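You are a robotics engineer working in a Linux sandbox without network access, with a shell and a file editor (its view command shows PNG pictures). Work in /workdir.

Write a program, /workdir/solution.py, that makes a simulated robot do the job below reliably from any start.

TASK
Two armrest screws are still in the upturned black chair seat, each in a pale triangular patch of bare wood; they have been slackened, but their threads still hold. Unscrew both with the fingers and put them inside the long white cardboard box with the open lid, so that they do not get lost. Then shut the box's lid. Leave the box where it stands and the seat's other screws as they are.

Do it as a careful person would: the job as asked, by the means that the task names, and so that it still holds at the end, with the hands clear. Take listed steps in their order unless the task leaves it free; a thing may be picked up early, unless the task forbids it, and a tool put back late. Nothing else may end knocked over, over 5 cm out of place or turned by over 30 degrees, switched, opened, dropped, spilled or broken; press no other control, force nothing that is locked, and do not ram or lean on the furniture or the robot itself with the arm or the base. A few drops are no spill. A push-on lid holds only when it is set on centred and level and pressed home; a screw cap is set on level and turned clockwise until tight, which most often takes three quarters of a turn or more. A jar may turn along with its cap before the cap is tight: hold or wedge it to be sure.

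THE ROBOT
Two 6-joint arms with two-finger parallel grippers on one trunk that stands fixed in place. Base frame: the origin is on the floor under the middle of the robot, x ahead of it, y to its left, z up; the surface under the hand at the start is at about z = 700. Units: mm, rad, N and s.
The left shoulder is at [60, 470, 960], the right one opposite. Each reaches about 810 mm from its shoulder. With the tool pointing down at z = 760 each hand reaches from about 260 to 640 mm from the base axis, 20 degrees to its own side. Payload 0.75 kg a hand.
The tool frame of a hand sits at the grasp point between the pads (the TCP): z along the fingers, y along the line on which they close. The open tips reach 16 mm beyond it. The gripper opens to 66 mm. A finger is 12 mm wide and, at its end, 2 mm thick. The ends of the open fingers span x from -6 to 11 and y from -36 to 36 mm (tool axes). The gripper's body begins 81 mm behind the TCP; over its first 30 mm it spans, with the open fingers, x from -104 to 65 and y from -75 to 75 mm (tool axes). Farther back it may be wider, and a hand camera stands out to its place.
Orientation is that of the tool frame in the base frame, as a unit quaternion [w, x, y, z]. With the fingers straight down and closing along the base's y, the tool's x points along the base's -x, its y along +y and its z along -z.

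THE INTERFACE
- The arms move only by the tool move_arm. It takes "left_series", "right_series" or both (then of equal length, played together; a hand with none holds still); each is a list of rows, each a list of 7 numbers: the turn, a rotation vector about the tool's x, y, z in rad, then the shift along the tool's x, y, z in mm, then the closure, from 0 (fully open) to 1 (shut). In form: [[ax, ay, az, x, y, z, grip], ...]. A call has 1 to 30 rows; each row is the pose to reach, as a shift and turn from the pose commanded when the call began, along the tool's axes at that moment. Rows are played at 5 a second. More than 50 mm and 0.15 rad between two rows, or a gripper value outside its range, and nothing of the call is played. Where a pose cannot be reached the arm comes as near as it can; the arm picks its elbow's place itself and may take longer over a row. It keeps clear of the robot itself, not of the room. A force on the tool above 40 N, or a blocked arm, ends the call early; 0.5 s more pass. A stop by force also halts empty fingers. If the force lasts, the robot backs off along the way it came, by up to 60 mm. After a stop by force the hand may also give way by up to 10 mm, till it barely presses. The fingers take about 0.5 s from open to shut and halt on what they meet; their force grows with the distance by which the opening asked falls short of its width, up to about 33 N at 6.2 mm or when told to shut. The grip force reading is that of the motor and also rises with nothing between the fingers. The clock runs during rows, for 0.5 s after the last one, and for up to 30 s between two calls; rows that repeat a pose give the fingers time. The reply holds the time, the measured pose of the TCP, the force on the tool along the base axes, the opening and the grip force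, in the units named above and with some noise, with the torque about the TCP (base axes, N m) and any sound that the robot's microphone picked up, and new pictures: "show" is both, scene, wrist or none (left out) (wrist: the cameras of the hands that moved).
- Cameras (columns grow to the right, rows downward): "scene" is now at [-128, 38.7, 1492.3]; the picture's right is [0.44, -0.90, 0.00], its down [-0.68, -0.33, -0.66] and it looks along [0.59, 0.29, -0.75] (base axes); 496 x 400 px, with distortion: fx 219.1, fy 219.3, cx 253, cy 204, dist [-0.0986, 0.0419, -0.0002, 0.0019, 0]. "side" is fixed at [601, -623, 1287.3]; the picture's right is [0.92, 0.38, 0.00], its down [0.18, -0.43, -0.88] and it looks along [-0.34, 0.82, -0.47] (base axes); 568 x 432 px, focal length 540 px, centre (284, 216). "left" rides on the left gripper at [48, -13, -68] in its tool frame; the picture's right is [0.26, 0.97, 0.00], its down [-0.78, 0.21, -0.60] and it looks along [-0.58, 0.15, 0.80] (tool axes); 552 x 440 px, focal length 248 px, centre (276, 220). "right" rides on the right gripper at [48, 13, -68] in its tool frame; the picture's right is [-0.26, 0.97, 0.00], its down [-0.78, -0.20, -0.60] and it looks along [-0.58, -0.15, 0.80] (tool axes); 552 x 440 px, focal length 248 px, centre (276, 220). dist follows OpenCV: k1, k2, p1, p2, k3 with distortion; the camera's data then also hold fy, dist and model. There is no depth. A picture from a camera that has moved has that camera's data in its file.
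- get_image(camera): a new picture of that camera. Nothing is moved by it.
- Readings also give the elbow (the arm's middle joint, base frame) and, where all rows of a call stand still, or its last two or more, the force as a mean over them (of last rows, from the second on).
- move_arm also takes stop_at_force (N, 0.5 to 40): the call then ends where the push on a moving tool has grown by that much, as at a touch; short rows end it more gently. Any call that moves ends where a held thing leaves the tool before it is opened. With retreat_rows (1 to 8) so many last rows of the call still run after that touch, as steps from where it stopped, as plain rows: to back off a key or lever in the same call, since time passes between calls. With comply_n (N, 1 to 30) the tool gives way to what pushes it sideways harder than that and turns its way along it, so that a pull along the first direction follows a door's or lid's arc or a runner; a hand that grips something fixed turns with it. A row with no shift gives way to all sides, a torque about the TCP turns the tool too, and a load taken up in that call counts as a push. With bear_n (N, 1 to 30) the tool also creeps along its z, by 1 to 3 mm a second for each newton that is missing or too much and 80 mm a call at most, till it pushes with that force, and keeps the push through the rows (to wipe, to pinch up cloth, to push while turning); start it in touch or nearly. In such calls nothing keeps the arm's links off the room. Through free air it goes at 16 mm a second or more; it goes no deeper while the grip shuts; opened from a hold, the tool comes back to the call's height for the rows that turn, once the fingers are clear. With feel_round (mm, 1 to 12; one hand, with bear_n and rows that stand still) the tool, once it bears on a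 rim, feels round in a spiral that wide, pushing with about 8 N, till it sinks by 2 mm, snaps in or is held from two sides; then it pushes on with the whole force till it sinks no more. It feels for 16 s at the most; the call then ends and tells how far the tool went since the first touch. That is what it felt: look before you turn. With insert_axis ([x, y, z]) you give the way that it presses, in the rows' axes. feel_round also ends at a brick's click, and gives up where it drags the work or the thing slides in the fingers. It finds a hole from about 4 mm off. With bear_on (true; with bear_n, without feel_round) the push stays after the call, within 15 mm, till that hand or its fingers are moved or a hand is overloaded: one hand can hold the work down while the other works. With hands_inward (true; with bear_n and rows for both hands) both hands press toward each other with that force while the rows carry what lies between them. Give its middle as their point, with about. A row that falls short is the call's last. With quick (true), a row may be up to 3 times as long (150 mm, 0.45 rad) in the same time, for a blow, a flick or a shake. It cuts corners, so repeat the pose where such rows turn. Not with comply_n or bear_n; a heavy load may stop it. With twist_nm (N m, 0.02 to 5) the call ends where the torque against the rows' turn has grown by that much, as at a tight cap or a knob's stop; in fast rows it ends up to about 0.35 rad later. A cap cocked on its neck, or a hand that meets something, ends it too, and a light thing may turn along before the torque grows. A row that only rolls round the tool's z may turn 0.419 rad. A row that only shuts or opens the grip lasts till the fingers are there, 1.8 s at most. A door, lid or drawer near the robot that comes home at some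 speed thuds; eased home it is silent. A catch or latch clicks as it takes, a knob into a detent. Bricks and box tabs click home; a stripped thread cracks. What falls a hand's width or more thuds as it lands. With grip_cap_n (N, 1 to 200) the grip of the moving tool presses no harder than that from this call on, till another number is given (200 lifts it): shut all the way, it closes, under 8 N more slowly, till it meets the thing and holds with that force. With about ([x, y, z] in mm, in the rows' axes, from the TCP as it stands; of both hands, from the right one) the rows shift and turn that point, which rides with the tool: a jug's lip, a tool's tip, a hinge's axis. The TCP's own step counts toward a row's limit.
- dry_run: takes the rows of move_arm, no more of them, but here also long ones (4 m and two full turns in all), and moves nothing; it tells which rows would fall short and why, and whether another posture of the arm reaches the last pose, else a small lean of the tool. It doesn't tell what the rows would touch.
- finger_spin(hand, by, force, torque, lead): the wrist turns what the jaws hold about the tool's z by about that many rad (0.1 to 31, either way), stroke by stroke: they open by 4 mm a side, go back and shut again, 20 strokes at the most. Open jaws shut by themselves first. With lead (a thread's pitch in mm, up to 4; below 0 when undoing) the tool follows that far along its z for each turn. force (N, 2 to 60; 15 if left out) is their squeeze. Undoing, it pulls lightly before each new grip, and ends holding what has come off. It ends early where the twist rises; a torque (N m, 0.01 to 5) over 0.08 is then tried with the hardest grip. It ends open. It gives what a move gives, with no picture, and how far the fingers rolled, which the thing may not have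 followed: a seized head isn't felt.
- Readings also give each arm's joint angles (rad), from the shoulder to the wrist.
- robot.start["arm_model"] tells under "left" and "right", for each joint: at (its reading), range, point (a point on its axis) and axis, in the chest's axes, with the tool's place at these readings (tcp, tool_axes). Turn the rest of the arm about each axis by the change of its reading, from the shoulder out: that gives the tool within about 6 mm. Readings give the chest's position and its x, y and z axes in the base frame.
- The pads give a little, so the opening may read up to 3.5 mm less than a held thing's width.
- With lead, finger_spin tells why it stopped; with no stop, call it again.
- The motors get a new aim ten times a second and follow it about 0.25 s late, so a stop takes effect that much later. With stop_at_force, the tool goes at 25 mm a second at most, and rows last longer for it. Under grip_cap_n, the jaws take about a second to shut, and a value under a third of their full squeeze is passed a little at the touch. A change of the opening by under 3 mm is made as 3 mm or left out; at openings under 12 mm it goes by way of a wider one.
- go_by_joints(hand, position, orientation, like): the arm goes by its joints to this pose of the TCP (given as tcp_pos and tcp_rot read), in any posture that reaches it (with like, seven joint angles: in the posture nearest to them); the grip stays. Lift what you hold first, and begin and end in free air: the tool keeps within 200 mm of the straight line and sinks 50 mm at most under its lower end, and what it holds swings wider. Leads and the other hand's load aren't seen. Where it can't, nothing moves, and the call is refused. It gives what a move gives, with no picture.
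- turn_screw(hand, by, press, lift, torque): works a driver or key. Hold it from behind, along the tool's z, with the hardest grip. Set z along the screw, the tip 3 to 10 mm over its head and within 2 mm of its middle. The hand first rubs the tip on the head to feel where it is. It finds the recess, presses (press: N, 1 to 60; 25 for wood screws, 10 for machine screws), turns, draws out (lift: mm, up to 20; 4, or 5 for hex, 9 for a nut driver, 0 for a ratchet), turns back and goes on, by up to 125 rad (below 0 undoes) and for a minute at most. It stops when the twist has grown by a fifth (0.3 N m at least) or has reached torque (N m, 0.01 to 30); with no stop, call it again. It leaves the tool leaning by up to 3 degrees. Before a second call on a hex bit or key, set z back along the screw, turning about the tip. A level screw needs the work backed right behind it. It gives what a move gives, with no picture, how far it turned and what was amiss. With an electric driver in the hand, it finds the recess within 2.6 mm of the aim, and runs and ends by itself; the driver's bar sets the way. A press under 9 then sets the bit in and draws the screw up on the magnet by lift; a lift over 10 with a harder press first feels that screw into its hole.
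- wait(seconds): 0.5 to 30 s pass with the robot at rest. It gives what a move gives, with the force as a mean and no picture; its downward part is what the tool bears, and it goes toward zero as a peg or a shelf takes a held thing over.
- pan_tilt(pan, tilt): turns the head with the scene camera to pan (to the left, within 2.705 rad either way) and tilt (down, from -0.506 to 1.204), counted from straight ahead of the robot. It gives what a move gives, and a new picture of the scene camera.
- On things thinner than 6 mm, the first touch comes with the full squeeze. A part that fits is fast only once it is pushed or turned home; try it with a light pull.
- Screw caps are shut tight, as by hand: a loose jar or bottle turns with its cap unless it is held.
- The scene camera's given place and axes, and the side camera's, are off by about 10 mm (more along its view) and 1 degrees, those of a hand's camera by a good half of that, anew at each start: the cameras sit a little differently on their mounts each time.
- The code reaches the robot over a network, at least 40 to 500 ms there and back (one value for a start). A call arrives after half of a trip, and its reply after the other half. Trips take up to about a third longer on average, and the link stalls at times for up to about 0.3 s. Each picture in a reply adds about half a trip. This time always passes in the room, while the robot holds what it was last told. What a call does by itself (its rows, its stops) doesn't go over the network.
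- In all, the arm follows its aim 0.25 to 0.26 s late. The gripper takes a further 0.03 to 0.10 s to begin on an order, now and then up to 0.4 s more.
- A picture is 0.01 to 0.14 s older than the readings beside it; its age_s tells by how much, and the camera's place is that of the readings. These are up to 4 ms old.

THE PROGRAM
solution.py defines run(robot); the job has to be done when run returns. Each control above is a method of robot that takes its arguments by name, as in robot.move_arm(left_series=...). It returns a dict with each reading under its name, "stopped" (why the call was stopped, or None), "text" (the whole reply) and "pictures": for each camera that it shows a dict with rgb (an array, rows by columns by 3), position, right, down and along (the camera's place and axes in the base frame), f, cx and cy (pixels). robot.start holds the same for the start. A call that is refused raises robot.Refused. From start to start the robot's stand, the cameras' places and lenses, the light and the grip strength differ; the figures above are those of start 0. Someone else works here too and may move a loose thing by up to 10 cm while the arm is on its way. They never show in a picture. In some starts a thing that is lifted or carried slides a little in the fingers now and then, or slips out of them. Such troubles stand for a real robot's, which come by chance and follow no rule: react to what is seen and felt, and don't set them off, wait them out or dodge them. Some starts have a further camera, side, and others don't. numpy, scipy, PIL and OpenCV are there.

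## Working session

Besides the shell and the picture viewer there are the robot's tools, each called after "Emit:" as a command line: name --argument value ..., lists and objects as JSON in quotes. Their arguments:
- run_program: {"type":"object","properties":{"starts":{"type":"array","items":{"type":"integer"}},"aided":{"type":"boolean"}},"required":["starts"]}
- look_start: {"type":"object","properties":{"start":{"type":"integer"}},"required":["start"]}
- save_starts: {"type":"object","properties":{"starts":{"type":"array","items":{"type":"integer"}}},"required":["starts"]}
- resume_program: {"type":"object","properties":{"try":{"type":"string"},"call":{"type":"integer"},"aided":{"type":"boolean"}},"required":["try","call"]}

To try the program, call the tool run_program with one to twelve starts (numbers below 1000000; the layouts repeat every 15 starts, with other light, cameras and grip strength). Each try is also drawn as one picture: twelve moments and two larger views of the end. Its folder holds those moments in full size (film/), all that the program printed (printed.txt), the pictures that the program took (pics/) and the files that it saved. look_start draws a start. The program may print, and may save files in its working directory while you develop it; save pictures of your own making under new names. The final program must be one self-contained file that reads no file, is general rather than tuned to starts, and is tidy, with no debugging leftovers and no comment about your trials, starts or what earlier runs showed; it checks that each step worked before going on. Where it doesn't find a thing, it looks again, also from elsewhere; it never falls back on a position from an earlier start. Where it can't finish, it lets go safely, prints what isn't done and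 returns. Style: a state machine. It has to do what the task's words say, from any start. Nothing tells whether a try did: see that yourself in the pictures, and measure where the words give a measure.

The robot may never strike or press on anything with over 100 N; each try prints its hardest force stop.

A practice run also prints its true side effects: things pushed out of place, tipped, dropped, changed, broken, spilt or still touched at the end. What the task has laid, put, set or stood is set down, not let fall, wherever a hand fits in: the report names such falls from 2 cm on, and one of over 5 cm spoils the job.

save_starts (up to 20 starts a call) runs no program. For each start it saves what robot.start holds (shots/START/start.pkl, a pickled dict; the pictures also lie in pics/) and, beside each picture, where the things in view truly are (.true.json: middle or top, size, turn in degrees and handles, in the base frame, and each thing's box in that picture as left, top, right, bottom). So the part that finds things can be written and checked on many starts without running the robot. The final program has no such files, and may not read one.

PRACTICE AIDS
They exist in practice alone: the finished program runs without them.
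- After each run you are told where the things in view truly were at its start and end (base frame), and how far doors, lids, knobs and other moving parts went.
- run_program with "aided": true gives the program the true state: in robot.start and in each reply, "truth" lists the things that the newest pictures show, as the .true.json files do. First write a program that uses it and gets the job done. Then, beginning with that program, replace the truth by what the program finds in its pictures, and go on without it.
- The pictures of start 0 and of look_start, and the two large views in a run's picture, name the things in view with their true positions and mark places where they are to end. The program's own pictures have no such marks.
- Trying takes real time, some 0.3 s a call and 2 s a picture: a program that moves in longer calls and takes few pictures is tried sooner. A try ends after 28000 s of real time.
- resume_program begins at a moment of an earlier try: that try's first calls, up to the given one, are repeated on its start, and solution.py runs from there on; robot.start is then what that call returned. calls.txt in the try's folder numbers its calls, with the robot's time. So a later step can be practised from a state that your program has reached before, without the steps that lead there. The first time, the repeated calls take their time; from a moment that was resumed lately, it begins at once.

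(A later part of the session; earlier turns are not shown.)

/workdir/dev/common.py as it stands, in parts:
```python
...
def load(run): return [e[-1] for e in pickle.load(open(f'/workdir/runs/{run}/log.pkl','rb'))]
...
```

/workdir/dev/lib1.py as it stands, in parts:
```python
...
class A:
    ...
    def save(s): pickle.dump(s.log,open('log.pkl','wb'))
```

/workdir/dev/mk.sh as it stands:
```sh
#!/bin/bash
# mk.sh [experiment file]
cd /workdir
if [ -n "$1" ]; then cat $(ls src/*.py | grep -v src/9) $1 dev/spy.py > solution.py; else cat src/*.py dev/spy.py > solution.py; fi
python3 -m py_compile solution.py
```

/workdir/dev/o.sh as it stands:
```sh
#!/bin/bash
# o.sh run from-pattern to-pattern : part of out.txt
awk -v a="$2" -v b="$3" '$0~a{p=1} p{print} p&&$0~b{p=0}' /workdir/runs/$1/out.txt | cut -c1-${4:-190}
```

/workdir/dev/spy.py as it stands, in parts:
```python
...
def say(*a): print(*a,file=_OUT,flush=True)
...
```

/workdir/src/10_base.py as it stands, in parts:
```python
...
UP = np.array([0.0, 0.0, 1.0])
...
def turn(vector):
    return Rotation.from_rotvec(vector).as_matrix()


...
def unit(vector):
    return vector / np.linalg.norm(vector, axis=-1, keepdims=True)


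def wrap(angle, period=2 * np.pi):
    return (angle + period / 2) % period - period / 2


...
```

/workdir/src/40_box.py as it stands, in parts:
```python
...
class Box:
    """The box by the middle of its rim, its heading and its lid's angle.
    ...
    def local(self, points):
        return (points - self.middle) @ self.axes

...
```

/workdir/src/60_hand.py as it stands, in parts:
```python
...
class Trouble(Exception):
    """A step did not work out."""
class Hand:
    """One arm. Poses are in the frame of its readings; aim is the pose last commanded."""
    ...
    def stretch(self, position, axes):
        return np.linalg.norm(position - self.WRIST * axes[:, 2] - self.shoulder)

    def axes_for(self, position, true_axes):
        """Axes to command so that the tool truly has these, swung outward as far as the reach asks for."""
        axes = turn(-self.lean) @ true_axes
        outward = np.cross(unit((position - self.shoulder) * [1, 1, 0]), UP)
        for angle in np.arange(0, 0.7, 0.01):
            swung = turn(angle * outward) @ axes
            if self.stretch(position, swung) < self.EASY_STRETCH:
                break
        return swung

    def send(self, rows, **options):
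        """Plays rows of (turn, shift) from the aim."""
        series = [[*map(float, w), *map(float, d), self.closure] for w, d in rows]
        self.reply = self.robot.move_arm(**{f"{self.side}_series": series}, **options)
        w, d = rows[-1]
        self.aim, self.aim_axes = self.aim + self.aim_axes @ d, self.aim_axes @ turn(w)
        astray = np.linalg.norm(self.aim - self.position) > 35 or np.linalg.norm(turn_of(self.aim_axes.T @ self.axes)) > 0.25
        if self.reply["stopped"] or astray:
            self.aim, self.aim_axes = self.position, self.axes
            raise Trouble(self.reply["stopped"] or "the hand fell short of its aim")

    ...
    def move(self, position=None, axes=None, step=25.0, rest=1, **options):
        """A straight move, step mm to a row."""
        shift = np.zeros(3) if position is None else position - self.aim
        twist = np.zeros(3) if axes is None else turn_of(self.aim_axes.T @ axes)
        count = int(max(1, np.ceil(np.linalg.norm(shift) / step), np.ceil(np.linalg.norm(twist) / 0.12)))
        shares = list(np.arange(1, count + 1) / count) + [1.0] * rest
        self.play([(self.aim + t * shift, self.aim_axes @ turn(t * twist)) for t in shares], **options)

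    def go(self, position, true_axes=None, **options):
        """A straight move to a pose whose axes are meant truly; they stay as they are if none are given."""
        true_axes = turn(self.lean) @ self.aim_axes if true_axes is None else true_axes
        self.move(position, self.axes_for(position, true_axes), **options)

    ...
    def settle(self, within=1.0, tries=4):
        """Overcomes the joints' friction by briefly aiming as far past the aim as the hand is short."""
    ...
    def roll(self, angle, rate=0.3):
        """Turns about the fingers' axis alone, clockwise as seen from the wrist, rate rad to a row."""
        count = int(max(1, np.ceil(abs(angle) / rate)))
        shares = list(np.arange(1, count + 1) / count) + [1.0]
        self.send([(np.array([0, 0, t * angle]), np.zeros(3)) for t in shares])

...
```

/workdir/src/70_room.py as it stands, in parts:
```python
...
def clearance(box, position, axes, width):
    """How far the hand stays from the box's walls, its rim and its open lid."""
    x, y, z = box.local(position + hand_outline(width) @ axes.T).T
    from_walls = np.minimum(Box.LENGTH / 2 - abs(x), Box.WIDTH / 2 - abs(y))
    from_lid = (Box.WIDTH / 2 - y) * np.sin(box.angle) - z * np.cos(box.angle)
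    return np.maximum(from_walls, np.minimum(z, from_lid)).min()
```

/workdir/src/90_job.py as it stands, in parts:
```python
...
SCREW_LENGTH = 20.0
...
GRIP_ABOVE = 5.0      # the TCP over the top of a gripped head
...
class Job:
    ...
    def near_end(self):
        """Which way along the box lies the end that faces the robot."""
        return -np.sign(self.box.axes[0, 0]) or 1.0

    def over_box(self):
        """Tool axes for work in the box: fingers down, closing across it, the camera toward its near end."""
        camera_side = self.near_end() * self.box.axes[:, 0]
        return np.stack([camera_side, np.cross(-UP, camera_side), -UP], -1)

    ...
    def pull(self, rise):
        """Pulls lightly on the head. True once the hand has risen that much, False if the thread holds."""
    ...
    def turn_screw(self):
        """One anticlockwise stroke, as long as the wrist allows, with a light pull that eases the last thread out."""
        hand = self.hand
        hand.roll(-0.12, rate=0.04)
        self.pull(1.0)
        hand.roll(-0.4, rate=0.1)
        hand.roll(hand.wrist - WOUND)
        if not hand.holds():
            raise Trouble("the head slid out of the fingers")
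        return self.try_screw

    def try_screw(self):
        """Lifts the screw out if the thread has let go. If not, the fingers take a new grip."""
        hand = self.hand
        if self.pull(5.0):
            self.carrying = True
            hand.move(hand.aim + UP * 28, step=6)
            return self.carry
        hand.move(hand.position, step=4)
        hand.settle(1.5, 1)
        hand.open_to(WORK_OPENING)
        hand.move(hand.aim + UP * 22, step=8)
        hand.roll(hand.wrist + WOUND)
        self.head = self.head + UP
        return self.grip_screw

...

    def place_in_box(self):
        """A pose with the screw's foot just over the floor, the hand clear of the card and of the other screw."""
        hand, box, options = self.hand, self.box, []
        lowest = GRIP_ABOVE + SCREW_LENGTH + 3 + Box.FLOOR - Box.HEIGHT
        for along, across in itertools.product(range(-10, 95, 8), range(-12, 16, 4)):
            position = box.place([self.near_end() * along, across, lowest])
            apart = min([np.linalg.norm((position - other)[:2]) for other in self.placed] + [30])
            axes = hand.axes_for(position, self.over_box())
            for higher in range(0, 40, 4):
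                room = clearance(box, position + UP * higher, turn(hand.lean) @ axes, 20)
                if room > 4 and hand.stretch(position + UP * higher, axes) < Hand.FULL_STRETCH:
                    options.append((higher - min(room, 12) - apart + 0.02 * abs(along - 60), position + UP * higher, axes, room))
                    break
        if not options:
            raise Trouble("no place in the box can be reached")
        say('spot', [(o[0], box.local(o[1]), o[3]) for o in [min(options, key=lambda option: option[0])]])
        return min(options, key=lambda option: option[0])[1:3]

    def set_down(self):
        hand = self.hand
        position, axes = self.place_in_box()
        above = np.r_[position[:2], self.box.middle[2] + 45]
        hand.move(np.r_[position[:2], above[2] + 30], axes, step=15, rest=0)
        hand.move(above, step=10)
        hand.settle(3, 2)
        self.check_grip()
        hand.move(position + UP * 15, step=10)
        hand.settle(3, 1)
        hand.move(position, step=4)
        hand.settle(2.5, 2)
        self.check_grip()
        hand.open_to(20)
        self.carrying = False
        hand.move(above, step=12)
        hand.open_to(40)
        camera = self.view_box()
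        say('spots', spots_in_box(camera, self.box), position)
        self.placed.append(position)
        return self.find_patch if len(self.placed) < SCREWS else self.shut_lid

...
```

View /workdir/runs/019_start0/film.png

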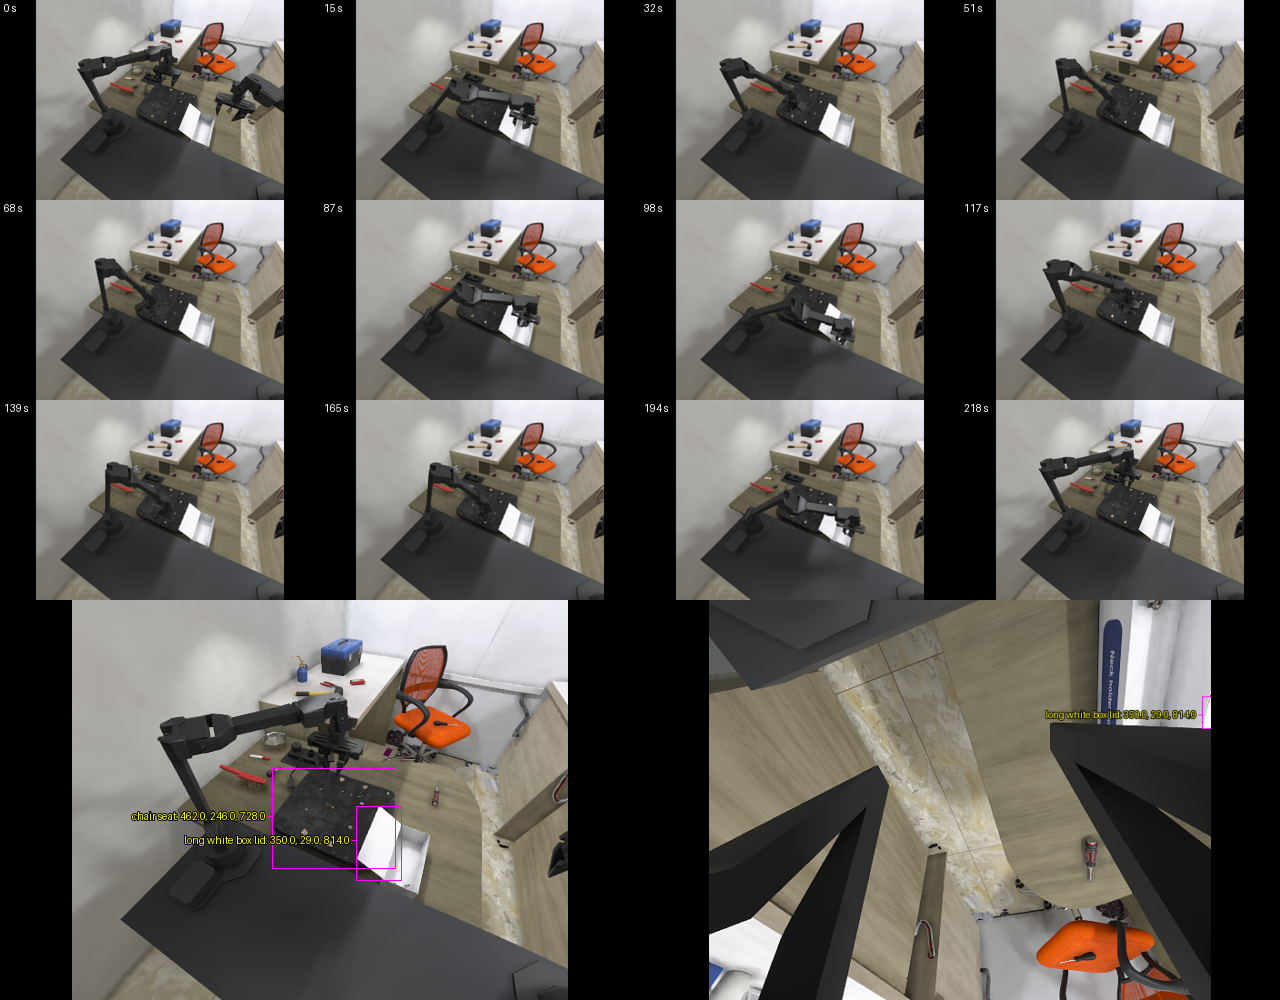

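```bash
cd /workdir && python3 - <<'E'
s=open('src/90_job.py').read()
s=s.replace("""        self.pull(1.0)
        hand.roll(-0.4, rate=0.1)
""","""        self.pull(3.2)
        hand.roll(-0.4, rate=0.1)
""")
s=s.replace("if self.pull(5.0):","if self.pull(3.2):").replace("hand.move(hand.aim + UP * 28, step=6)","hand.move(hand.aim + UP * 24, step=6)")
a=s.index("    def place_in_box"); b=s.index("    def set_down")
s=s[:a]+'''    def place_in_box(self):
        """A pose with the screw's foot just over the floor, the hand clear of the card and of the other screw."""
        hand, box, options = self.hand, self.box, []
        lowest = GRIP_ABOVE + SCREW_LENGTH + 4 + Box.FLOOR - Box.HEIGHT
        for along, across in itertools.product(range(-10, 101, 10), range(-16, 13, 4)):
            place = box.place([self.near_end() * along, across, lowest])
            apart = min([np.linalg.norm((place - other)[:2]) for other in self.placed] + [26])
            for higher, flip in itertools.product((0, 4, 8, 16, 24), (0, np.pi)):
                position = place + UP * higher
                axes = hand.axes_for(position, turn(UP * flip) @ self.over_box())
                room = clearance(box, position, turn(hand.lean) @ axes, 20)
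                if room > 4 and hand.stretch(position, axes) < Hand.FULL_STRETCH:
                    cost = 0.05 * higher ** 2 + 0.3 * higher + 0.3 * flip + 0.02 * abs(along - 60) - min(room, 16) - apart
                    options.append((cost, position, axes, room, flip))
        if not options:
            raise Trouble("no place in the box can be reached")
        say('spot', [(o[0], box.local(o[1]), o[3:]) for o in [min(options, key=lambda option: option[0])]])
        return min(options, key=lambda option: option[0])[1:3]

'''+s[b:]
s=s.replace("""        hand.move(np.r_[position[:2], above[2] + 30], axes, step=15, rest=0)
""","""        if axes[:, 0] @ hand.aim_axes[:, 0] < 0:
            hand.roll(np.copysign(np.pi, hand.wrist))
        hand.move(np.r_[position[:2], above[2] + 30], axes, step=15, rest=0)
""")
open('src/90_job.py','w').write(s)
s=open('src/60_hand.py').read()
old=s[s.index("        outward = np.cross"):s.index("    def send")]
new='''        outward = np.cross(unit((position - self.shoulder) * [1, 1, 0]), UP)
        swings = turn(np.arange(0, 0.7, 0.01)[:, None] * outward) @ axes
        return swings[np.argmin(np.maximum(self.stretch(position, swings), self.EASY_STRETCH))]

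'''
s=s.replace(old,new).replace("return np.linalg.norm(position - self.WRIST * axes[:, 2] - self.shoulder)","return np.linalg.norm(position - self.WRIST * axes[..., 2] - self.shoulder, axis=-1)")
open('src/60_hand.py','w').write(s)
E
sed -n '/def travel/,/def settle/p' src/60_hand.py; dev/mk.sh
cat > dev/sum.py <<'E'
# sum.py runprefix : one line per start + troubles
import sys,glob,re
for d in sorted(glob.glob(f'/workdir/runs/{sys.argv[1]}_*'),key=lambda d:int(d.split('start')[-1])):
    L=open(d+'/out.txt').read().split('\n'); st=[l[6:] for l in L if l.startswith('STATE')]
    ab=dict(make_room='',survey='S',calibrate='C',find_patch='f',measure_screw='m',grip_screw='g',turn_screw='t',try_screw='y',carry='c',set_down='D',shut_lid='L',check_lid='k',withdraw='W',recover='!R',give_up='!G',find_again='a')
    print(d.split('/')[-1],''.join(ab.get(s,'['+s+']') for s in st),'grips',[l.split()[1] for l in L if l.startswith('gripped')])
    for i,l in enumerate(L):
        if l.startswith(('TROUBLE','Traceback')): print('    ',re.sub(r"\['stopped.*?'\]",'',L[i-1])[:170],'|',l[8:70])
E
```

```text
    def travel(self, position, true_axes, height):
        """Up to a safe height, across, and down."""
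        height = max(height, position[2])
        if np.linalg.norm((position - self.aim)[:2]) > 25 or abs(self.wrist) > 2:
            if self.aim[2] < height - 3:
                self.go(np.r_[self.aim[:2], height], rest=0)
            if abs(self.wrist) > 2:
                self.roll(self.wrist)
            self.go(np.r_[position[:2], height], true_axes)
        self.go(position, true_axes, step=20, rest=2)

    def settle(self, within=1.0, tries=4):
```

```bash
cd /workdir && python3 - <<'E'
s=open('src/60_hand.py').read()
a=s.index("    def travel(self"); b=s.index("    def settle(self")
s=s[:a]+'''    def wind_for(self, position, axes):
        """Rolls the wrist ahead of a move that would otherwise turn it the wrong way round."""
        reach, closing = position - self.shoulder, axes[:, 1]
        wrist = wrap(np.arctan2(-closing[0], closing[1]) - np.arctan2(reach[1], reach[0]))
        if abs(self.wrist - wrist) > 1.3:
            self.roll(self.wrist - wrist)

    def travel(self, position, true_axes, height):
        """Up to a safe height, across, and down."""
        height = max(height, position[2])
        if np.linalg.norm((position - self.aim)[:2]) > 25 or true_axes[:, 1] @ self.aim_axes[:, 1] < 0.5:
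            if self.aim[2] < height - 3:
                self.go(np.r_[self.aim[:2], height], rest=0)
            self.wind_for(position, true_axes)
            self.go(np.r_[position[:2], height], true_axes)
        self.go(position, true_axes, step=20, rest=2)

'''+s[b:]
open('src/60_hand.py','w').write(s)
s=open('src/90_job.py').read()
s=s.replace("""        if axes[:, 0] @ hand.aim_axes[:, 0] < 0:
            hand.roll(np.copysign(np.pi, hand.wrist))
""","""        hand.wind_for(position, axes)
""")
open('src/90_job.py','w').write(s)
E
dev/mk.sh
```

```text
(no output)
```

Emit:
run_program --starts '[0,3,4,5,6,7,8,10]' --aided true

```text
start 0: the program ran to its end; ended at 257 s after 144 calls; force stops 0; side effects: none; picture: runs/020_start0/film.png
truly, at the start (base frame, mm): chair seat middle [463.0, 246.0, 728.0], turned -90.0 degrees; long white box lid middle [350.0, 29.0, 814.0], turned to 150.0 degrees (shut 0.0, open 150.0); armrest screw middle [287.0, 195.0, 762.0], turned -90.0 degrees; armrest screw middle [287.0, 310.0, 762.0], turned -90.0 degrees; plate screw middle [393.0, 160.0, 750.0], turned -90.0 degrees; plate screw middle [393.0, 365.0, 750.0], turned -90.0 degrees; long white box middle [350.0, -80.0, 742.0], turned 0.0 degrees; plate screw middle [535.0, 160.0, 750.0], turned -90.0 degrees; plate screw middle [535.0, 365.0, 750.0], turned -90.0 degrees
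truly, at the end (base frame, mm): chair seat middle [462.0, 246.0, 728.0], turned -90.0 degrees; long white box lid middle [350.0, -85.0, 785.0], turned to -0.0 degrees (shut 0.0, open 150.0); corner screw middle [299.0, 77.0, 750.0], turned -90.0 degrees; plate screw middle [534.0, 160.0, 750.0], turned -90.0 degrees; plate screw middle [534.0, 365.0, 750.0], turned -90.0 degrees; armrest screw middle [267.0, -90.0, 709.0], turned -82.0 degrees; long white box middle [350.0, -83.0, 742.0], turned 0.0 degrees
truly, parts that move: long white box lid turns from 0 (shut) to 150 (open) degrees: 150 at the start, -0 to 150 on the way, -0 at the end; tilt lock lever slides from 0 (shut) to 20 (open) mm: 0 at the start, 0 to 0 on the way, 0 at the end

start 3: the program ran to its end; ended at 306 s after 209 calls; force stops 0; side effects: none; picture: runs/020_start3/film.png
truly, at the start (base frame, mm): chair seat middle [462.0, 246.0, 728.0], turned -90.0 degrees; long white box lid middle [350.0, 29.0, 814.0], turned to 150.0 degrees (shut 0.0, open 150.0); long white box middle [350.0, -80.0, 742.0], turned 0.0 degrees; corner screw middle [300.0, 76.0, 750.0], turned -90.0 degrees; armrest screw middle [287.0, 195.0, 762.0], turned -90.0 degrees; armrest screw middle [287.0, 310.0, 762.0], turned -90.0 degrees; plate screw middle [393.0, 160.0, 750.0], turned -90.0 degrees; plate screw middle [393.0, 365.0, 750.0], turned -90.0 degrees; plate screw middle [535.0, 160.0, 750.0], turned -90.0 degrees; plate screw middle [535.0, 365.0, 750.0], turned -90.0 degrees
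truly, at the end (base frame, mm): chair seat middle [462.0, 246.0, 728.0], turned -90.0 degrees; long white box lid middle [350.0, 29.0, 814.0], turned to 150.0 degrees (shut 0.0, open 150.0); armrest screw middle [287.0, 195.0, 762.0], turned -90.0 degrees; armrest screw middle [287.0, 310.0, 762.0], turned -90.0 degrees; plate screw middle [393.0, 160.0, 750.0], turned -90.0 degrees; plate screw middle [393.0, 365.0, 750.0], turned -90.0 degrees; corner screw middle [300.0, 76.0, 750.0], turned -90.0 degrees; plate screw middle [535.0, 160.0, 750.0], turned -90.0 degrees; plate screw middle [535.0, 365.0, 750.0], turned -90.0 degrees
truly, parts that move: long white box lid turns from 0 (shut) to 150 (open) degrees: 150 at the start, 150 to 150 on the way, 150 at the end; tilt lock lever slides from 0 (shut) to 20 (open) mm: 0 at the start, 0 to 0 on the way, 0 at the end
Giving up at the step 'measure_screw'.
Not done: 2 of the 2 armrest screws still to go into the box.
Not done: the lid is not shut.

start 4: the program ran to its end; ended at 261 s after 133 calls; force stops 0; side effects: none; picture: runs/020_start4/film.png
truly, at the start (base frame, mm): chair seat middle [512.0, 346.0, 728.0], turned -90.0 degrees; long white box lid middle [400.0, 129.0, 814.0], turned to 150.0 degrees (shut 0.0, open 150.0); long white box middle [400.0, 20.0, 742.0], turned 0.0 degrees; armrest screw middle [337.0, 410.0, 762.0], turned -90.0 degrees; armrest screw middle [337.0, 295.0, 762.0], turned -90.0 degrees; plate screw middle [443.0, 465.0, 750.0], turned -90.0 degrees; plate screw middle [443.0, 260.0, 750.0], turned -90.0 degrees; plate screw middle [585.0, 465.0, 750.0], turned -90.0 degrees; plate screw middle [585.0, 260.0, 750.0], turned -90.0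 degrees
truly, at the end (base frame, mm): chair seat middle [512.0, 346.0, 728.0], turned -90.0 degrees; long white box lid middle [400.0, 18.0, 785.0], turned to -0.0 degrees (shut 0.0, open 150.0); plate screw middle [442.0, 465.0, 750.0], turned -90.0 degrees; plate screw middle [442.0, 260.0, 750.0], turned -90.0 degrees; corner screw middle [349.0, 176.0, 750.0], turned -90.0 degrees; plate screw middle [584.0, 260.0, 750.0], turned -90.0 degrees
truly, parts that move: long white box lid turns from 0 (shut) to 150 (open) degrees: 150 at the start, -0 to 150 on the way, -0 at the end; tilt lock lever slides from 0 (shut) to 20 (open) mm: 0 at the start, 0 to 0 on the way, 0 at the end

start 5: the program ran to its end; ended at 112 s after 63 calls; force stops 0; side effects: none; picture: runs/020_start5/film.png
truly, at the start (base frame, mm): chair seat middle [512.0, 296.0, 728.0], turned -90.0 degrees; long white box lid middle [400.0, 79.0, 814.0], turned to 150.0 degrees (shut 0.0, open 150.0); long white box middle [400.0, -30.0, 742.0], turned 0.0 degrees; armrest screw middle [337.0, 245.0, 762.0], turned -90.0 degrees; corner screw middle [350.0, 126.0, 750.0], turned -90.0 degrees; plate screw middle [443.0, 210.0, 750.0], turned -90.0 degrees; armrest screw middle [337.0, 360.0, 762.0], turned -90.0 degrees; plate screw middle [443.0, 415.0, 750.0], turned -90.0 degrees; plate screw middle [585.0, 210.0, 750.0], turned -90.0 degrees; plate screw middle [585.0, 415.0, 750.0], turned -90.0 degrees
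truly, at the end (base frame, mm): chair seat middle [512.0, 296.0, 728.0], turned -90.0 degrees; long white box lid middle [400.0, 79.0, 814.0], turned to 150.0 degrees (shut 0.0, open 150.0); armrest screw middle [336.0, 245.0, 762.0], turned -90.0 degrees; plate screw middle [442.0, 415.0, 750.0], turned -90.0 degrees; plate screw middle [584.0, 210.0, 750.0], turned -90.0 degrees; long white box middle [400.0, -30.0, 742.0], turned 0.0 degrees; plate screw middle [584.0, 415.0, 750.0], turned -90.0 degrees; armrest screw middle [311.0, -46.0, 709.0], turned -46.0 degrees
truly, parts that move: long white box lid turns from 0 (shut) to 150 (open) degrees: 150 at the start, 150 to 150 on the way, 150 at the end; tilt lock lever slides from 0 (shut) to 20 (open) mm: 0 at the start, 0 to 0 on the way, 0 at the end
set_down: stopped in row 5 (left hand): the held thing left the tool; the commanded pose is now the measured one
Not done: 2 of the 2 armrest screws still to go into the box.
Not done: the lid is not shut.

start 6: the program ran to its end; ended at 257 s after 148 calls; force stops 0; side effects: none; picture: runs/020_start6/film.png
truly, at the start (base frame, mm): chair seat middle [463.0, 246.0, 728.0], turned -90.0 degrees; long white box lid middle [350.0, 29.0, 814.0], turned to 150.0 degrees (shut 0.0, open 150.0); plate screw middle [393.0, 160.0, 750.0], turned -90.0 degrees; armrest screw middle [287.0, 195.0, 762.0], turned -90.0 degrees; armrest screw middle [287.0, 310.0, 762.0], turned -90.0 degrees; plate screw middle [535.0, 160.0, 750.0], turned -90.0 degrees; plate screw middle [393.0, 365.0, 750.0], turned -90.0 degrees; long white box middle [350.0, -80.0, 742.0], turned 0.0 degrees
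truly, at the end (base frame, mm): chair seat middle [462.0, 246.0, 728.0], turned -90.0 degrees; long white box lid middle [350.0, -85.0, 785.0], turned to -0.0 degrees (shut 0.0, open 150.0); corner screw middle [299.0, 76.0, 750.0], turned -90.0 degrees; plate screw middle [393.0, 365.0, 750.0], turned -90.0 degrees; long white box middle [350.0, -83.0, 742.0], turned 0.0 degrees
truly, parts that move: long white box lid turns from 0 (shut) to 150 (open) degrees: 150 at the start, -0 to 150 on the way, -0 at the end; tilt lock lever slides from 0 (shut) to 20 (open) mm: 0 at the start, 0 to 0 on the way, 0 at the end

start 7: the program ran to its end; ended at 298 s after 157 calls; force stops 0; side effects: none; picture: runs/020_start7/film.png
truly, at the start (base frame, mm): chair seat middle [512.0, 346.0, 728.0], turned -90.0 degrees; long white box lid middle [400.0, 129.0, 814.0], turned to 150.0 degrees (shut 0.0, open 150.0); long white box middle [400.0, 20.0, 742.0], turned 0.0 degrees; plate screw middle [443.0, 465.0, 750.0], turned -90.0 degrees; armrest screw middle [337.0, 410.0, 762.0], turned -90.0 degrees; plate screw middle [443.0, 260.0, 750.0], turned -90.0 degrees; plate screw middle [585.0, 465.0, 750.0], turned -90.0 degrees; plate screw middle [585.0, 260.0, 750.0], turned -90.0 degrees
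truly, at the end (base frame, mm): chair seat middle [512.0, 346.0, 728.0], turned -90.0 degrees; long white box lid middle [393.0, 48.0, 785.0], turned to -0.0 degrees (shut 0.0, open 150.0); plate screw middle [442.0, 465.0, 750.0], turned -90.0 degrees; plate screw middle [442.0, 260.0, 750.0], turned -90.0 degrees; plate screw middle [584.0, 260.0, 750.0], turned -90.0 degrees; corner screw middle [349.0, 176.0, 750.0], turned -90.0 degrees
truly, parts that move: long white box lid turns from 0 (shut) to 150 (open) degrees: 150 at the start, -0 to 150 on the way, -0 at the end; tilt lock lever slides from 0 (shut) to 20 (open) mm: 0 at the start, 0 to 0 on the way, 0 at the end
Giving up at the step 'shut_lid'.
Not done: the lid is not shut.

start 8: the program ran to its end; ended at 238 s after 135 calls; force stops 0; side effects: none; picture: runs/020_start8/film.png
truly, at the start (base frame, mm): chair seat middle [512.0, 296.0, 728.0], turned -90.0 degrees; long white box lid middle [400.0, 79.0, 814.0], turned to 150.0 degrees (shut 0.0, open 150.0); long white box middle [400.0, -30.0, 742.0], turned 0.0 degrees; armrest screw middle [337.0, 245.0, 762.0], turned -90.0 degrees; corner screw middle [350.0, 126.0, 750.0], turned -90.0 degrees; armrest screw middle [337.0, 360.0, 762.0], turned -90.0 degrees; plate screw middle [443.0, 210.0, 750.0], turned -90.0 degrees; plate screw middle [443.0, 415.0, 750.0], turned -90.0 degrees; plate screw middle [585.0, 210.0, 750.0], turned -90.0 degrees; plate screw middle [585.0, 415.0, 750.0], turned -90.0 degrees
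truly, at the end (base frame, mm): chair seat middle [512.0, 296.0, 728.0], turned -90.0 degrees; long white box lid middle [400.0, -32.0, 785.0], turned to -0.0 degrees (shut 0.0, open 150.0); plate screw middle [442.0, 210.0, 750.0], turned -90.0 degrees; corner screw middle [349.0, 126.0, 750.0], turned -90.0 degrees; plate screw middle [442.0, 415.0, 750.0], turned -90.0 degrees; plate screw middle [584.0, 210.0, 750.0], turned -90.0 degrees; plate screw middle [584.0, 415.0, 750.0], turned -90.0 degrees; long white box middle [400.0, -30.0, 742.0], turned 0.0 degrees; armrest screw middle [343.0, -32.0, 714.0], turned -73.0 degrees; armrest screw middle [313.0, -32.0, 714.0], turned -68.0 degrees
truly, parts that move: long white box lid turns from 0 (shut) to 150 (open) degrees: 150 at the start, -0 to 150 on the way, -0 at the end; tilt lock lever slides from 0 (shut) to 20 (open) mm: 0 at the start, 0 to 0 on the way, 0 at the end

start 10: the program ran to its end; ended at 1435 s after 1472 calls; force stops 0; side effects: none; picture: runs/020_start10/film.png
truly, at the start (base frame, mm): chair seat middle [513.0, 296.0, 728.0], turned -90.0 degrees; long white box lid middle [400.0, 79.0, 814.0], turned to 150.0 degrees (shut 0.0, open 150.0); long white box middle [400.0, -30.0, 742.0], turned 0.0 degrees; corner screw middle [350.0, 126.0, 750.0], turned -90.0 degrees; armrest screw middle [337.0, 245.0, 762.0], turned -90.0 degrees; plate screw middle [443.0, 210.0, 750.0], turned -90.0 degrees; armrest screw middle [337.0, 360.0, 762.0], turned -90.0 degrees; plate screw middle [443.0, 415.0, 750.0], turned -90.0 degrees
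truly, at the end (base frame, mm): chair seat middle [513.0, 296.0, 728.0], turned -90.0 degrees; long white box lid middle [400.0, 79.0, 814.0], turned to 150.0 degrees (shut 0.0, open 150.0); armrest screw middle [337.0, 360.0, 762.0], turned -90.0 degrees
truly, parts that move: long white box lid turns from 0 (shut) to 150 (open) degrees: 150 at the start, 150 to 150 on the way, 150 at the end; tilt lock lever slides from 0 (shut) to 20 (open) mm: 0 at the start, 0 to 0 on the way, 0 at the end
Giving up at the step 'grip_screw'.
Not done: 2 of the 2 armrest screws still to go into the box.
Not done: the lid is not shut.
```

```bash
cd /workdir; python3 dev/sum.py 020
```

```text
020_start0 SCfmgtycDfmgtycDLkW grips ['11.3', '11.8']
020_start3 SCfmfmfmfmfmfmfmfmfmfmfmfmfmfmfmfmf!GW grips []
020_start4 SCfmgtycDfmgtycDLkW grips ['12.4', '11.1']
020_start5 SCfmgtycD!R!GW grips ['10.7']
       #55 97s move<set_down l [340.9, -37.3, 861.5] F[  7 -12   3] w0.0 f6 q-2.09 ['heard: thud', 'stopped in row 5 (left hand): the held thing left the tool; the commanded p | stopped in row 5 (left hand): the held thing left the tool; th
020_start6 SCfmgtycDfmgtycDLkW grips ['10.9', '10.9']
020_start7 SCfmgtycDfmgtycDLkLkLkLk!GW grips ['11.8', '11.8']
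020_start8 SCfmgtycDfmgtycDLkW grips ['12.0', '11.0']
020_start10 SCfmgggggggggggggggggggggggggggggg!GW grips []
```

```bash
cd /workdir && sed -n 1,48p runs/020_start3/out.txt | grep -v '^  #' | cut -c1-200; echo; sed -n 1,75p runs/020_start10/out.txt | cut -c1-150 | sed -n '14,75p'
```

```text
STATE make_room
STATE survey
survey [350.  -79.2 784.    0.    2.6] 0.9100704085599008 [Patch(place=array([284.9, 312.2, 755. ]), area=np.float32(467.23514), strength=np.float32(0.29487914)), Patch(place=array([278.4, 200.2, 755.
STATE calibrate
mount [ 56.1 -16.2 -76.6]
box (array([350. , -45.6, 786.1]), array([ -0.1, 139.3]), array([8.7, 2.1, 0. ]))
STATE find_patch
patches [array([281.9, 345.5, 755. ]), array([272.5, 235.6, 755. ])]
STATE measure_screw
cross [279.3 328.  771. ] 0.04532003402709961
cross [278.2 333.  771. ] 0.2676258087158203
STATE find_patch
patches [array([275.9, 232.1, 755. ]), array([288.3, 353. , 755. ])]
STATE measure_screw
cross [274.8 224.1 771. ] 0.04722118377685547
cross [280.2 221.7 771. ] 0.1808013916015625
STATE find_patch

  #9 18s move<look<view_box l [404.8, -42.9, 912.4] F[-1  2  5] w40.1 f0 q2.43  
box (array([311.1,  30.5, 818.2]), array([271.7, 192.2]), array([-2.1,  9.3,  0. ]))
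STATE find_patch
  #10 20s move<open_to<find_patch l [404.9, -42.9, 911.7] F[-1  4  4] w40.1 f0 q2.43  
  #11 22s roll<wind_for<travel l [403.9, -45.2, 909.7] F[-9 15 -2] w40.1 f0 q0.28  
  #12 27s move<go<travel l [355.8, 384.7, 900.0] F[13 -6 -5] w40.1 f0 q0.40  
  #13 28s move<go<travel l [355.5, 384.8, 899.9] F[12 -5 -5] w40.1 f0 q0.40  
  #14 29s move<look<find_patch l [355.3, 384.9, 899.9] F[11 -6 -4] w40.1 f0 q0.40  screw[(337, 360, 762, 0), (337, 245, 762, 0)]
patches [array([314.7, 353.2, 755. ])]
STATE measure_screw
  #15 30s move<open_to<measure_screw l [355.6, 385.6, 900.2] F[13 -2 -2] w34.0 f0 q0.40  
  #16 33s move<go<measure_screw l [315.2, 352.8, 836.4] F[2 1 8] w34.0 f0 q0.68  
  #17 34s settle<measure_screw l [313.1, 352.7, 829.5] F[ 2 -2 -5] w34.0 f0 q0.67  
  #18 35s move<look<sight_cross l [313.0, 352.7, 829.6] F[ 2 -2 -6] w34.0 f0 q0.67  
cross [323.2 358.4 771. ] 0.3088669776916504
  #19 38s roll<measure_screw l [313.1, 352.8, 829.8] F[-2  1 -2] w34.0 f0 q-1.10  
  #20 38s move<look<sight_cross l [312.9, 352.4, 829.8] F[-1 -2 -2] w34.0 f0 q-1.10  
cross [323.8 359.5 771. ] 0.3583235740661621
  #21 41s roll<measure_screw l [313.5, 352.8, 830.2] F[ 0 -2 -2] w34.0 f0 q-2.88  
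  #22 41s move<look<sight_cross l [313.5, 352.8, 830.2] F[ 1 -2 -1] w34.0 f0 q-2.88  
cross [324.4 358.3 771. ] 0.5025472640991211
head [323.8 358.7 768.9] 0.12849714522769773 751.8578370980142
  #23 43s move<open_to<measure_screw l [313.5, 352.9, 830.2] F[ 0 -1 -2] w25.8 f0 q-2.89  
  #24 45s move<go<measure_screw l [325.3, 354.7, 796.9] F[ 0 -2  7] w25.8 f0 q-2.86  
  #25 46s settle<measure_screw l [322.3, 359.7, 792.6] F[-4  3 -2] w25.8 f0 q-2.84  
  #26 47s move<look<sight_cross l [321.6, 358.6, 792.7] F[-3  2 -2] w25.8 f0 q-2.84  
cross [330.7 362.  768.9] 0.6437504291534424
head [334.8 363.  772.2] [ 1.9 -1.   0. ]
  #27 50s move<measure_screw l [320.3, 359.3, 800.7] F[  2   0 -12] w25.8 f0 q-2.87  
free pull 11.9
STATE grip_screw
  #28 51s move<go<grip_screw l [327.0, 357.0, 802.5] F[-10   3   2] w25.8 f0 q-3.06  
  #29 52s settle<grip_screw l [327.2, 356.8, 800.7] F[-10   3   4] w25.8 f0 q-3.06  
  #30 52s settle<grip_screw l [328.6, 357.3, 800.0] F[-10   2   5] w25.8 f0 q-3.06  
  #31 53s settle<grip_screw l [328.6, 357.6, 799.4] F[-8  2  5] w25.8 f0 q-3.06  
  #32 54s settle<grip_screw l [329.0, 357.5, 799.0] F[-8  2  7] w25.8 f0 q-3.06  
  #33 55s move<look<sight_cross l [329.4, 357.2, 799.0] F[-8  2  5] w25.8 f0 q-3.06  
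cross [335.5 361.7 772.2] 0.5316448211669922
  #34 56s move<go<grip_screw l [329.3, 357.4, 798.2] F[-8  5  5] w25.8 f0 q-3.06  
  #35 57s settle<grip_screw l [331.4, 356.5, 797.7] F[-10   5   4] w25.8 f0 q-3.06  
  #36 58s settle<grip_screw l [331.7, 356.2, 797.0] F[-10   5   3] w25.8 f0 q-3.06  
  #37 59s settle<grip_screw l [331.9, 356.1, 797.1] F[-9  4  4] w25.8 f0 q-3.06  
  #38 60s settle<grip_screw l [331.9, 356.2, 796.5] F[-10   3   3] w25.8 f0 q-3.06  
  #39 61s move<look<sight_cross l [332.1, 356.2, 796.5] F[-9  4  3] w25.8 f0 q-3.06  
cross [335.2 361.6 772.2] 0.6506435871124268
  #40 62s move<go<grip_screw l [332.6, 356.3, 795.7] F[-9  4  3] w25.8 f0 q-3.06  
  #41 63s settle<grip_screw l [332.6, 356.3, 795.5] F[-6  4  6] w25.8 f0 q-3.06  
  #42 64s settle<grip_screw l [332.7, 356.2, 795.5] F[-6  3  6] w25.8 f0 q-3.06  
  #43 64s settle<grip_screw l [332.0, 356.4, 793.9] F[-10   5   3] w25.8 f0 q-3.06  
  #44 65s settle<grip_screw l [332.2, 356.3, 793.9] F[-10   4   3] w25.8 f0 q-3.06  
  #45 66s move<look<sight_cross l [332.4, 356.2, 794.0] F[-9  4  3] w25.8 f0 q-3.06  
cross [335.5 361.6 772.2] 0.6320843696594238
  #46 68s move<go<grip_screw l [332.6, 356.3, 793.9] F[-7  3  4] w25.8 f0 q-3.06  
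  #47 68s settle<grip_screw l [332.5, 356.3, 793.9] F[-6  4  2] w25.8 f0 q-3.06  
  #48 69s settle<grip_screw l [331.7, 356.5, 794.4] F[-10   4   3] w25.8 f0 q-3.06  
  #49 70s settle<grip_screw l [332.3, 356.5, 794.7] F[-10   3   2] w25.8 f0 q-3.06  
  #50 71s settle<grip_screw l [333.6, 356.1, 794.2] F[-9  4  4] w25.8 f0 q-3.06  
  #51 72s move<look<sight_cross l [333.8, 356.0, 794.2] F[-9  5  3] w25.8 f0 q-3.06  
cross [335.6 361.4 772.2] 0.7232015132904053
  #52 74s move<go<grip_screw l [333.7, 355.6, 777.7] F[-8  3  8] w25.8 f0 q-3.05  
  #53 74s settle<grip_screw l [334.5, 355.9, 777.9] F[-6  1  6] w25.8 f0 q-3.05  
  #54 75s settle<grip_screw l [334.7, 355.9, 777.5] F[-10   3   6] w25.8 f0 q-3.05  
```

```bash
cd /workdir && dev/o.sh 020_start5 'STATE carry' 'STATE give_up' 250 | sed "s/'stopped.*one'//"; dev/o.sh 020_start7 'STATE shut_lid' 'STATE give_up' 170 | head -36
```

```text
STATE carry
  #49 83s move<go<travel l [333.8, 357.2, 900.3] F[ 1 -2 -9] w10.7 f33 q2.82  screw[(331, 362, 884, 1), (336, 245, 762, 0)]
  #50 85s roll<wind_for<travel l [335.6, 357.2, 903.0] F[ 1  0 -6] w10.7 f33 q1.03  screw[(335, 362, 887, 4), (336, 245, 762, 0)]
  #51 89s move<go<travel l [323.3, 10.1, 908.8] F[-10  21  -3] w10.7 f32 q1.05  screw[(327, 21, 896, 10), (336, 245, 762, 0)]
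  #52 90s move<go<travel l [323.3, 9.8, 908.8] F[-10  20  -2] w10.7 f33 q1.05  screw[(327, 20, 896, 10), (336, 245, 762, 0)]
  #53 91s move<look<view_box l [323.3, 9.7, 908.9] F[-8 17 -2] w10.7 f33 q1.05  
box (array([396.8, -44.8, 783. ]), array([ -2.3, 151.4]), array([-1.1,  3. ,  0. ]))
STATE set_down
spot [(np.float64(-40.89182904900027), array([-60.,   0., -51.]), (np.float64(15.834306845077212), 3.141592653589793))]
  #54 95s roll<wind_for<set_down l [322.8, 8.0, 909.5] F[0 0 3] w10.7 f32 q-2.10  screw[(324, 17, 896, 4), (336, 245, 762, 0)]
  #55 97s move<set_down l [340.9, -37.3, 861.5] F[  7 -12   3] w0.0 f6 q-2.09 ['heard: thud', ] screw[(311, -46, 709, 76), (336, 245, 762, 0)]
TROUBLE stopped in row 5 (left hand): the held thing left the tool; the commanded pose is now the measured one
STATE recover
  #56 98s move<recover l [340.9, -37.2, 861.4] F[  6 -11   1] w0.0 f6 q-2.09  
  #57 99s move<look<recover l [340.8, -37.1, 861.2] F[  5 -10   3] w0.0 f6 q-2.09  
STATE give_up
STATE shut_lid
  #113 205s move<go<travel l [377.3, 281.5, 902.7] F[12 -3 -4] w40.0 f0 q1.22  screw[(380, 44, 709, 76), (347, 41, 709, 76)]
  #114 206s move<go<travel l [377.2, 281.8, 901.0] F[ 4 -2  3] w40.0 f0 q1.19  
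  #115 209s move<go<shut_lid l [377.7, 233.7, 826.3] F[-9  6  5] w40.0 f0 q1.00  
  #116 216s shut_lid l [386.9, 30.2, 818.8] F[-9 10  4] w40.0 f0 q1.58 ['heard: thud'] screw[(380, 43, 709, 76), (347, 40, 709, 76)] box[(399, 25, 742, 0)] lid[(398, 23, 
  #117 217s shut_lid l [387.1, 27.4, 803.9] F[-8 10  7] w40.0 f0 q1.53  lid[(399, 22, 785, -0.0)]
  #118 219s move<go<shut_lid l [384.1, 58.6, 837.1] F[ 10 -11  -8] w40.0 f0 q1.58  screw[(379, 48, 709, 76), (346, 46, 709, 76)] box[(397, 29, 742, 0)] lid[(397, 27, 785,
STATE check_lid
  #119 220s move<go<travel l [383.5, 60.1, 910.8] F[-2  0 -8] w40.0 f0 q1.84  
  #120 224s move<go<travel l [322.6, 94.7, 917.8] F[  8 -10  -3] w40.0 f0 q0.96  screw[(346, 46, 709, 76), (379, 48, 709, 76)]
  #121 226s move<go<travel l [322.3, 94.9, 917.9] F[  8 -11  -4] w40.0 f0 q0.95  
  #122 227s move<look<view_box l [322.2, 94.9, 918.0] F[ 7 -9 -3] w40.0 f0 q0.95  screw[(346, 46, 709, 76)]
box (array([398.2,  35.7, 779.4]), array([0.4, 5.7]), array([-1. , -0.7,  0. ]))
STATE shut_lid
  #123 230s roll<wind_for<travel l [321.4, 95.8, 917.4] F[ 5 -8 -4] w40.0 f0 q2.48  
  #124 231s move<go<travel l [381.3, 50.2, 924.6] F[ 1 -2  6] w40.0 f0 q2.01  
  #125 233s move<go<travel l [381.3, 50.4, 924.2] F[-2  0  4] w40.0 f0 q2.01  
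  #126 236s move<go<shut_lid l [381.6, 3.4, 845.1] F[-10  12   3] w40.0 f0 q2.00  
  #127 237s shut_lid l [383.0, 8.3, 807.3] F[ 3 -2  5] w40.0 f0 q1.87  
  #128 239s move<go<shut_lid l [380.7, 44.1, 837.4] F[ 12 -12  -7] w40.0 f0 q1.87  screw[(345, 51, 709, 76)] box[(396, 34, 742, 0)] lid[(396, 32, 785, -0.0)]
STATE check_lid
  #129 240s move<go<travel l [379.6, 45.6, 907.8] F[-2  0 -8] w40.0 f0 q2.04  
  #130 244s move<go<travel l [320.4, 81.9, 920.4] F[  7 -10   2] w40.0 f0 q1.00  
  #131 246s move<go<travel l [319.7, 81.6, 920.3] F[ 5 -6  1] w40.0 f0 q1.00  
  #132 246s move<look<view_box l [319.6, 81.7, 920.2] F[ 4 -5  0] w40.0 f0 q1.00  
box (array([395.3,  39.1, 776.7]), array([-0.9,  9.4]), array([-2.2, -0. ,  0. ]))
STATE shut_lid
  #133 249s roll<wind_for<travel l [319.4, 82.2, 920.2] F[ 5 -6  0] w40.0 f0 q2.46  
  #134 251s move<go<travel l [377.8, 57.4, 912.6] F[ 11 -11   0] w40.0 f0 q2.02  
  #135 252s move<go<travel l [377.7, 57.5, 912.6] F[ 11 -11  -1] w40.0 f0 q2.02  
  #136 254s settle<shut_lid l [380.6, 59.2, 917.7] F[ 3 -2 -2] w40.0 f0 q2.01  
  #137 257s move<go<shut_lid l [378.1, 11.5, 849.2] F[-9 12  4] w40.0 f0 q2.01  
  #138 259s shut_lid l [379.3, 13.6, 803.8] F[-9 10 10] w40.0 f1 q1.87  box[(396, 33, 742, 0)] lid[(396, 31, 785, -0.0)]
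  #139 261s move<go<shut_lid l [377.9, 47.2, 832.2] F[ 11 -12  -7] w40.0 f0 q1.87  screw[(344, 62, 709, 76)] box[(395, 43, 742, 0)] lid[(394, 41, 785, -0.0)]
STATE check_lid
  #140 262s move<go<travel l [376.2, 49.4, 904.8] F[-1  0 -8] w40.0 f0 q2.04  
```

```bash
cd /workdir && grep -n 'look' runs/020_start3/out.txt | head -2 | cut -c1-120; grep -n 'look\|survey \|mount' runs/020_start10/out.txt | head -4 | cut -c1-200; python3 - <<'E'
import pickle,numpy as np
from PIL import Image
ims=[]
for run,idx in (('020_start3',[7,9]),('020_start10',[2,7]),('020_start7',[122,132])):
    L=pickle.load(open(f'/workdir/runs/{run}/log.pkl','rb'))
    for i in idx:
        j=i
        while not L[j][-1].get('pictures'): j+=1
        P=L[j][-1]['pictures']; p=P.get('left') or P.get('scene'); ims.append(Image.fromarray(np.asarray(p['rgb']))); print(run,j)
M=Image.new('RGB',(552*2,440*3))
for i,m in enumerate(ims): M.paste(m,((i%2)*552,(i//2)*440))
M.save('/tmp/m.png')
E
```

```text
10:  #6 12s move<look<calibrate l [279.0, -32.5, 935.2] F[-10  25  -6] w40.0 f0 q1.17  
13:  #8 14s move<look<view_box l [272.7, -35.5, 914.2] F[ 2 -5  6] w40.0 f0 q1.18  
4:  #2 5s survey l [330.4, 257.5, 1122.1] F[ 0 -2 -1] w66.0 f0 q0.66  
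5:survey [368.   37.6 784.    4.6   3. ] 0.7798283854659089 [Patch(place=array([357.3, 387.4, 755. ]), area=np.float32(462.8173), strength=np.float32(0.35289907)), Patch(place=array([345.4, 269.3, 755
11:  #7 15s move<look<calibrate l [406.2, -32.2, 935.6] F[-11  18  -2] w40.1 f0 q2.42  screw[(337, 360, 762, 0)]
12:mount [ 53.4  -4.  -68.7]
020_start3 8
020_start3 13
020_start10 2
020_start10 7
020_start7 122
020_start7 132
```

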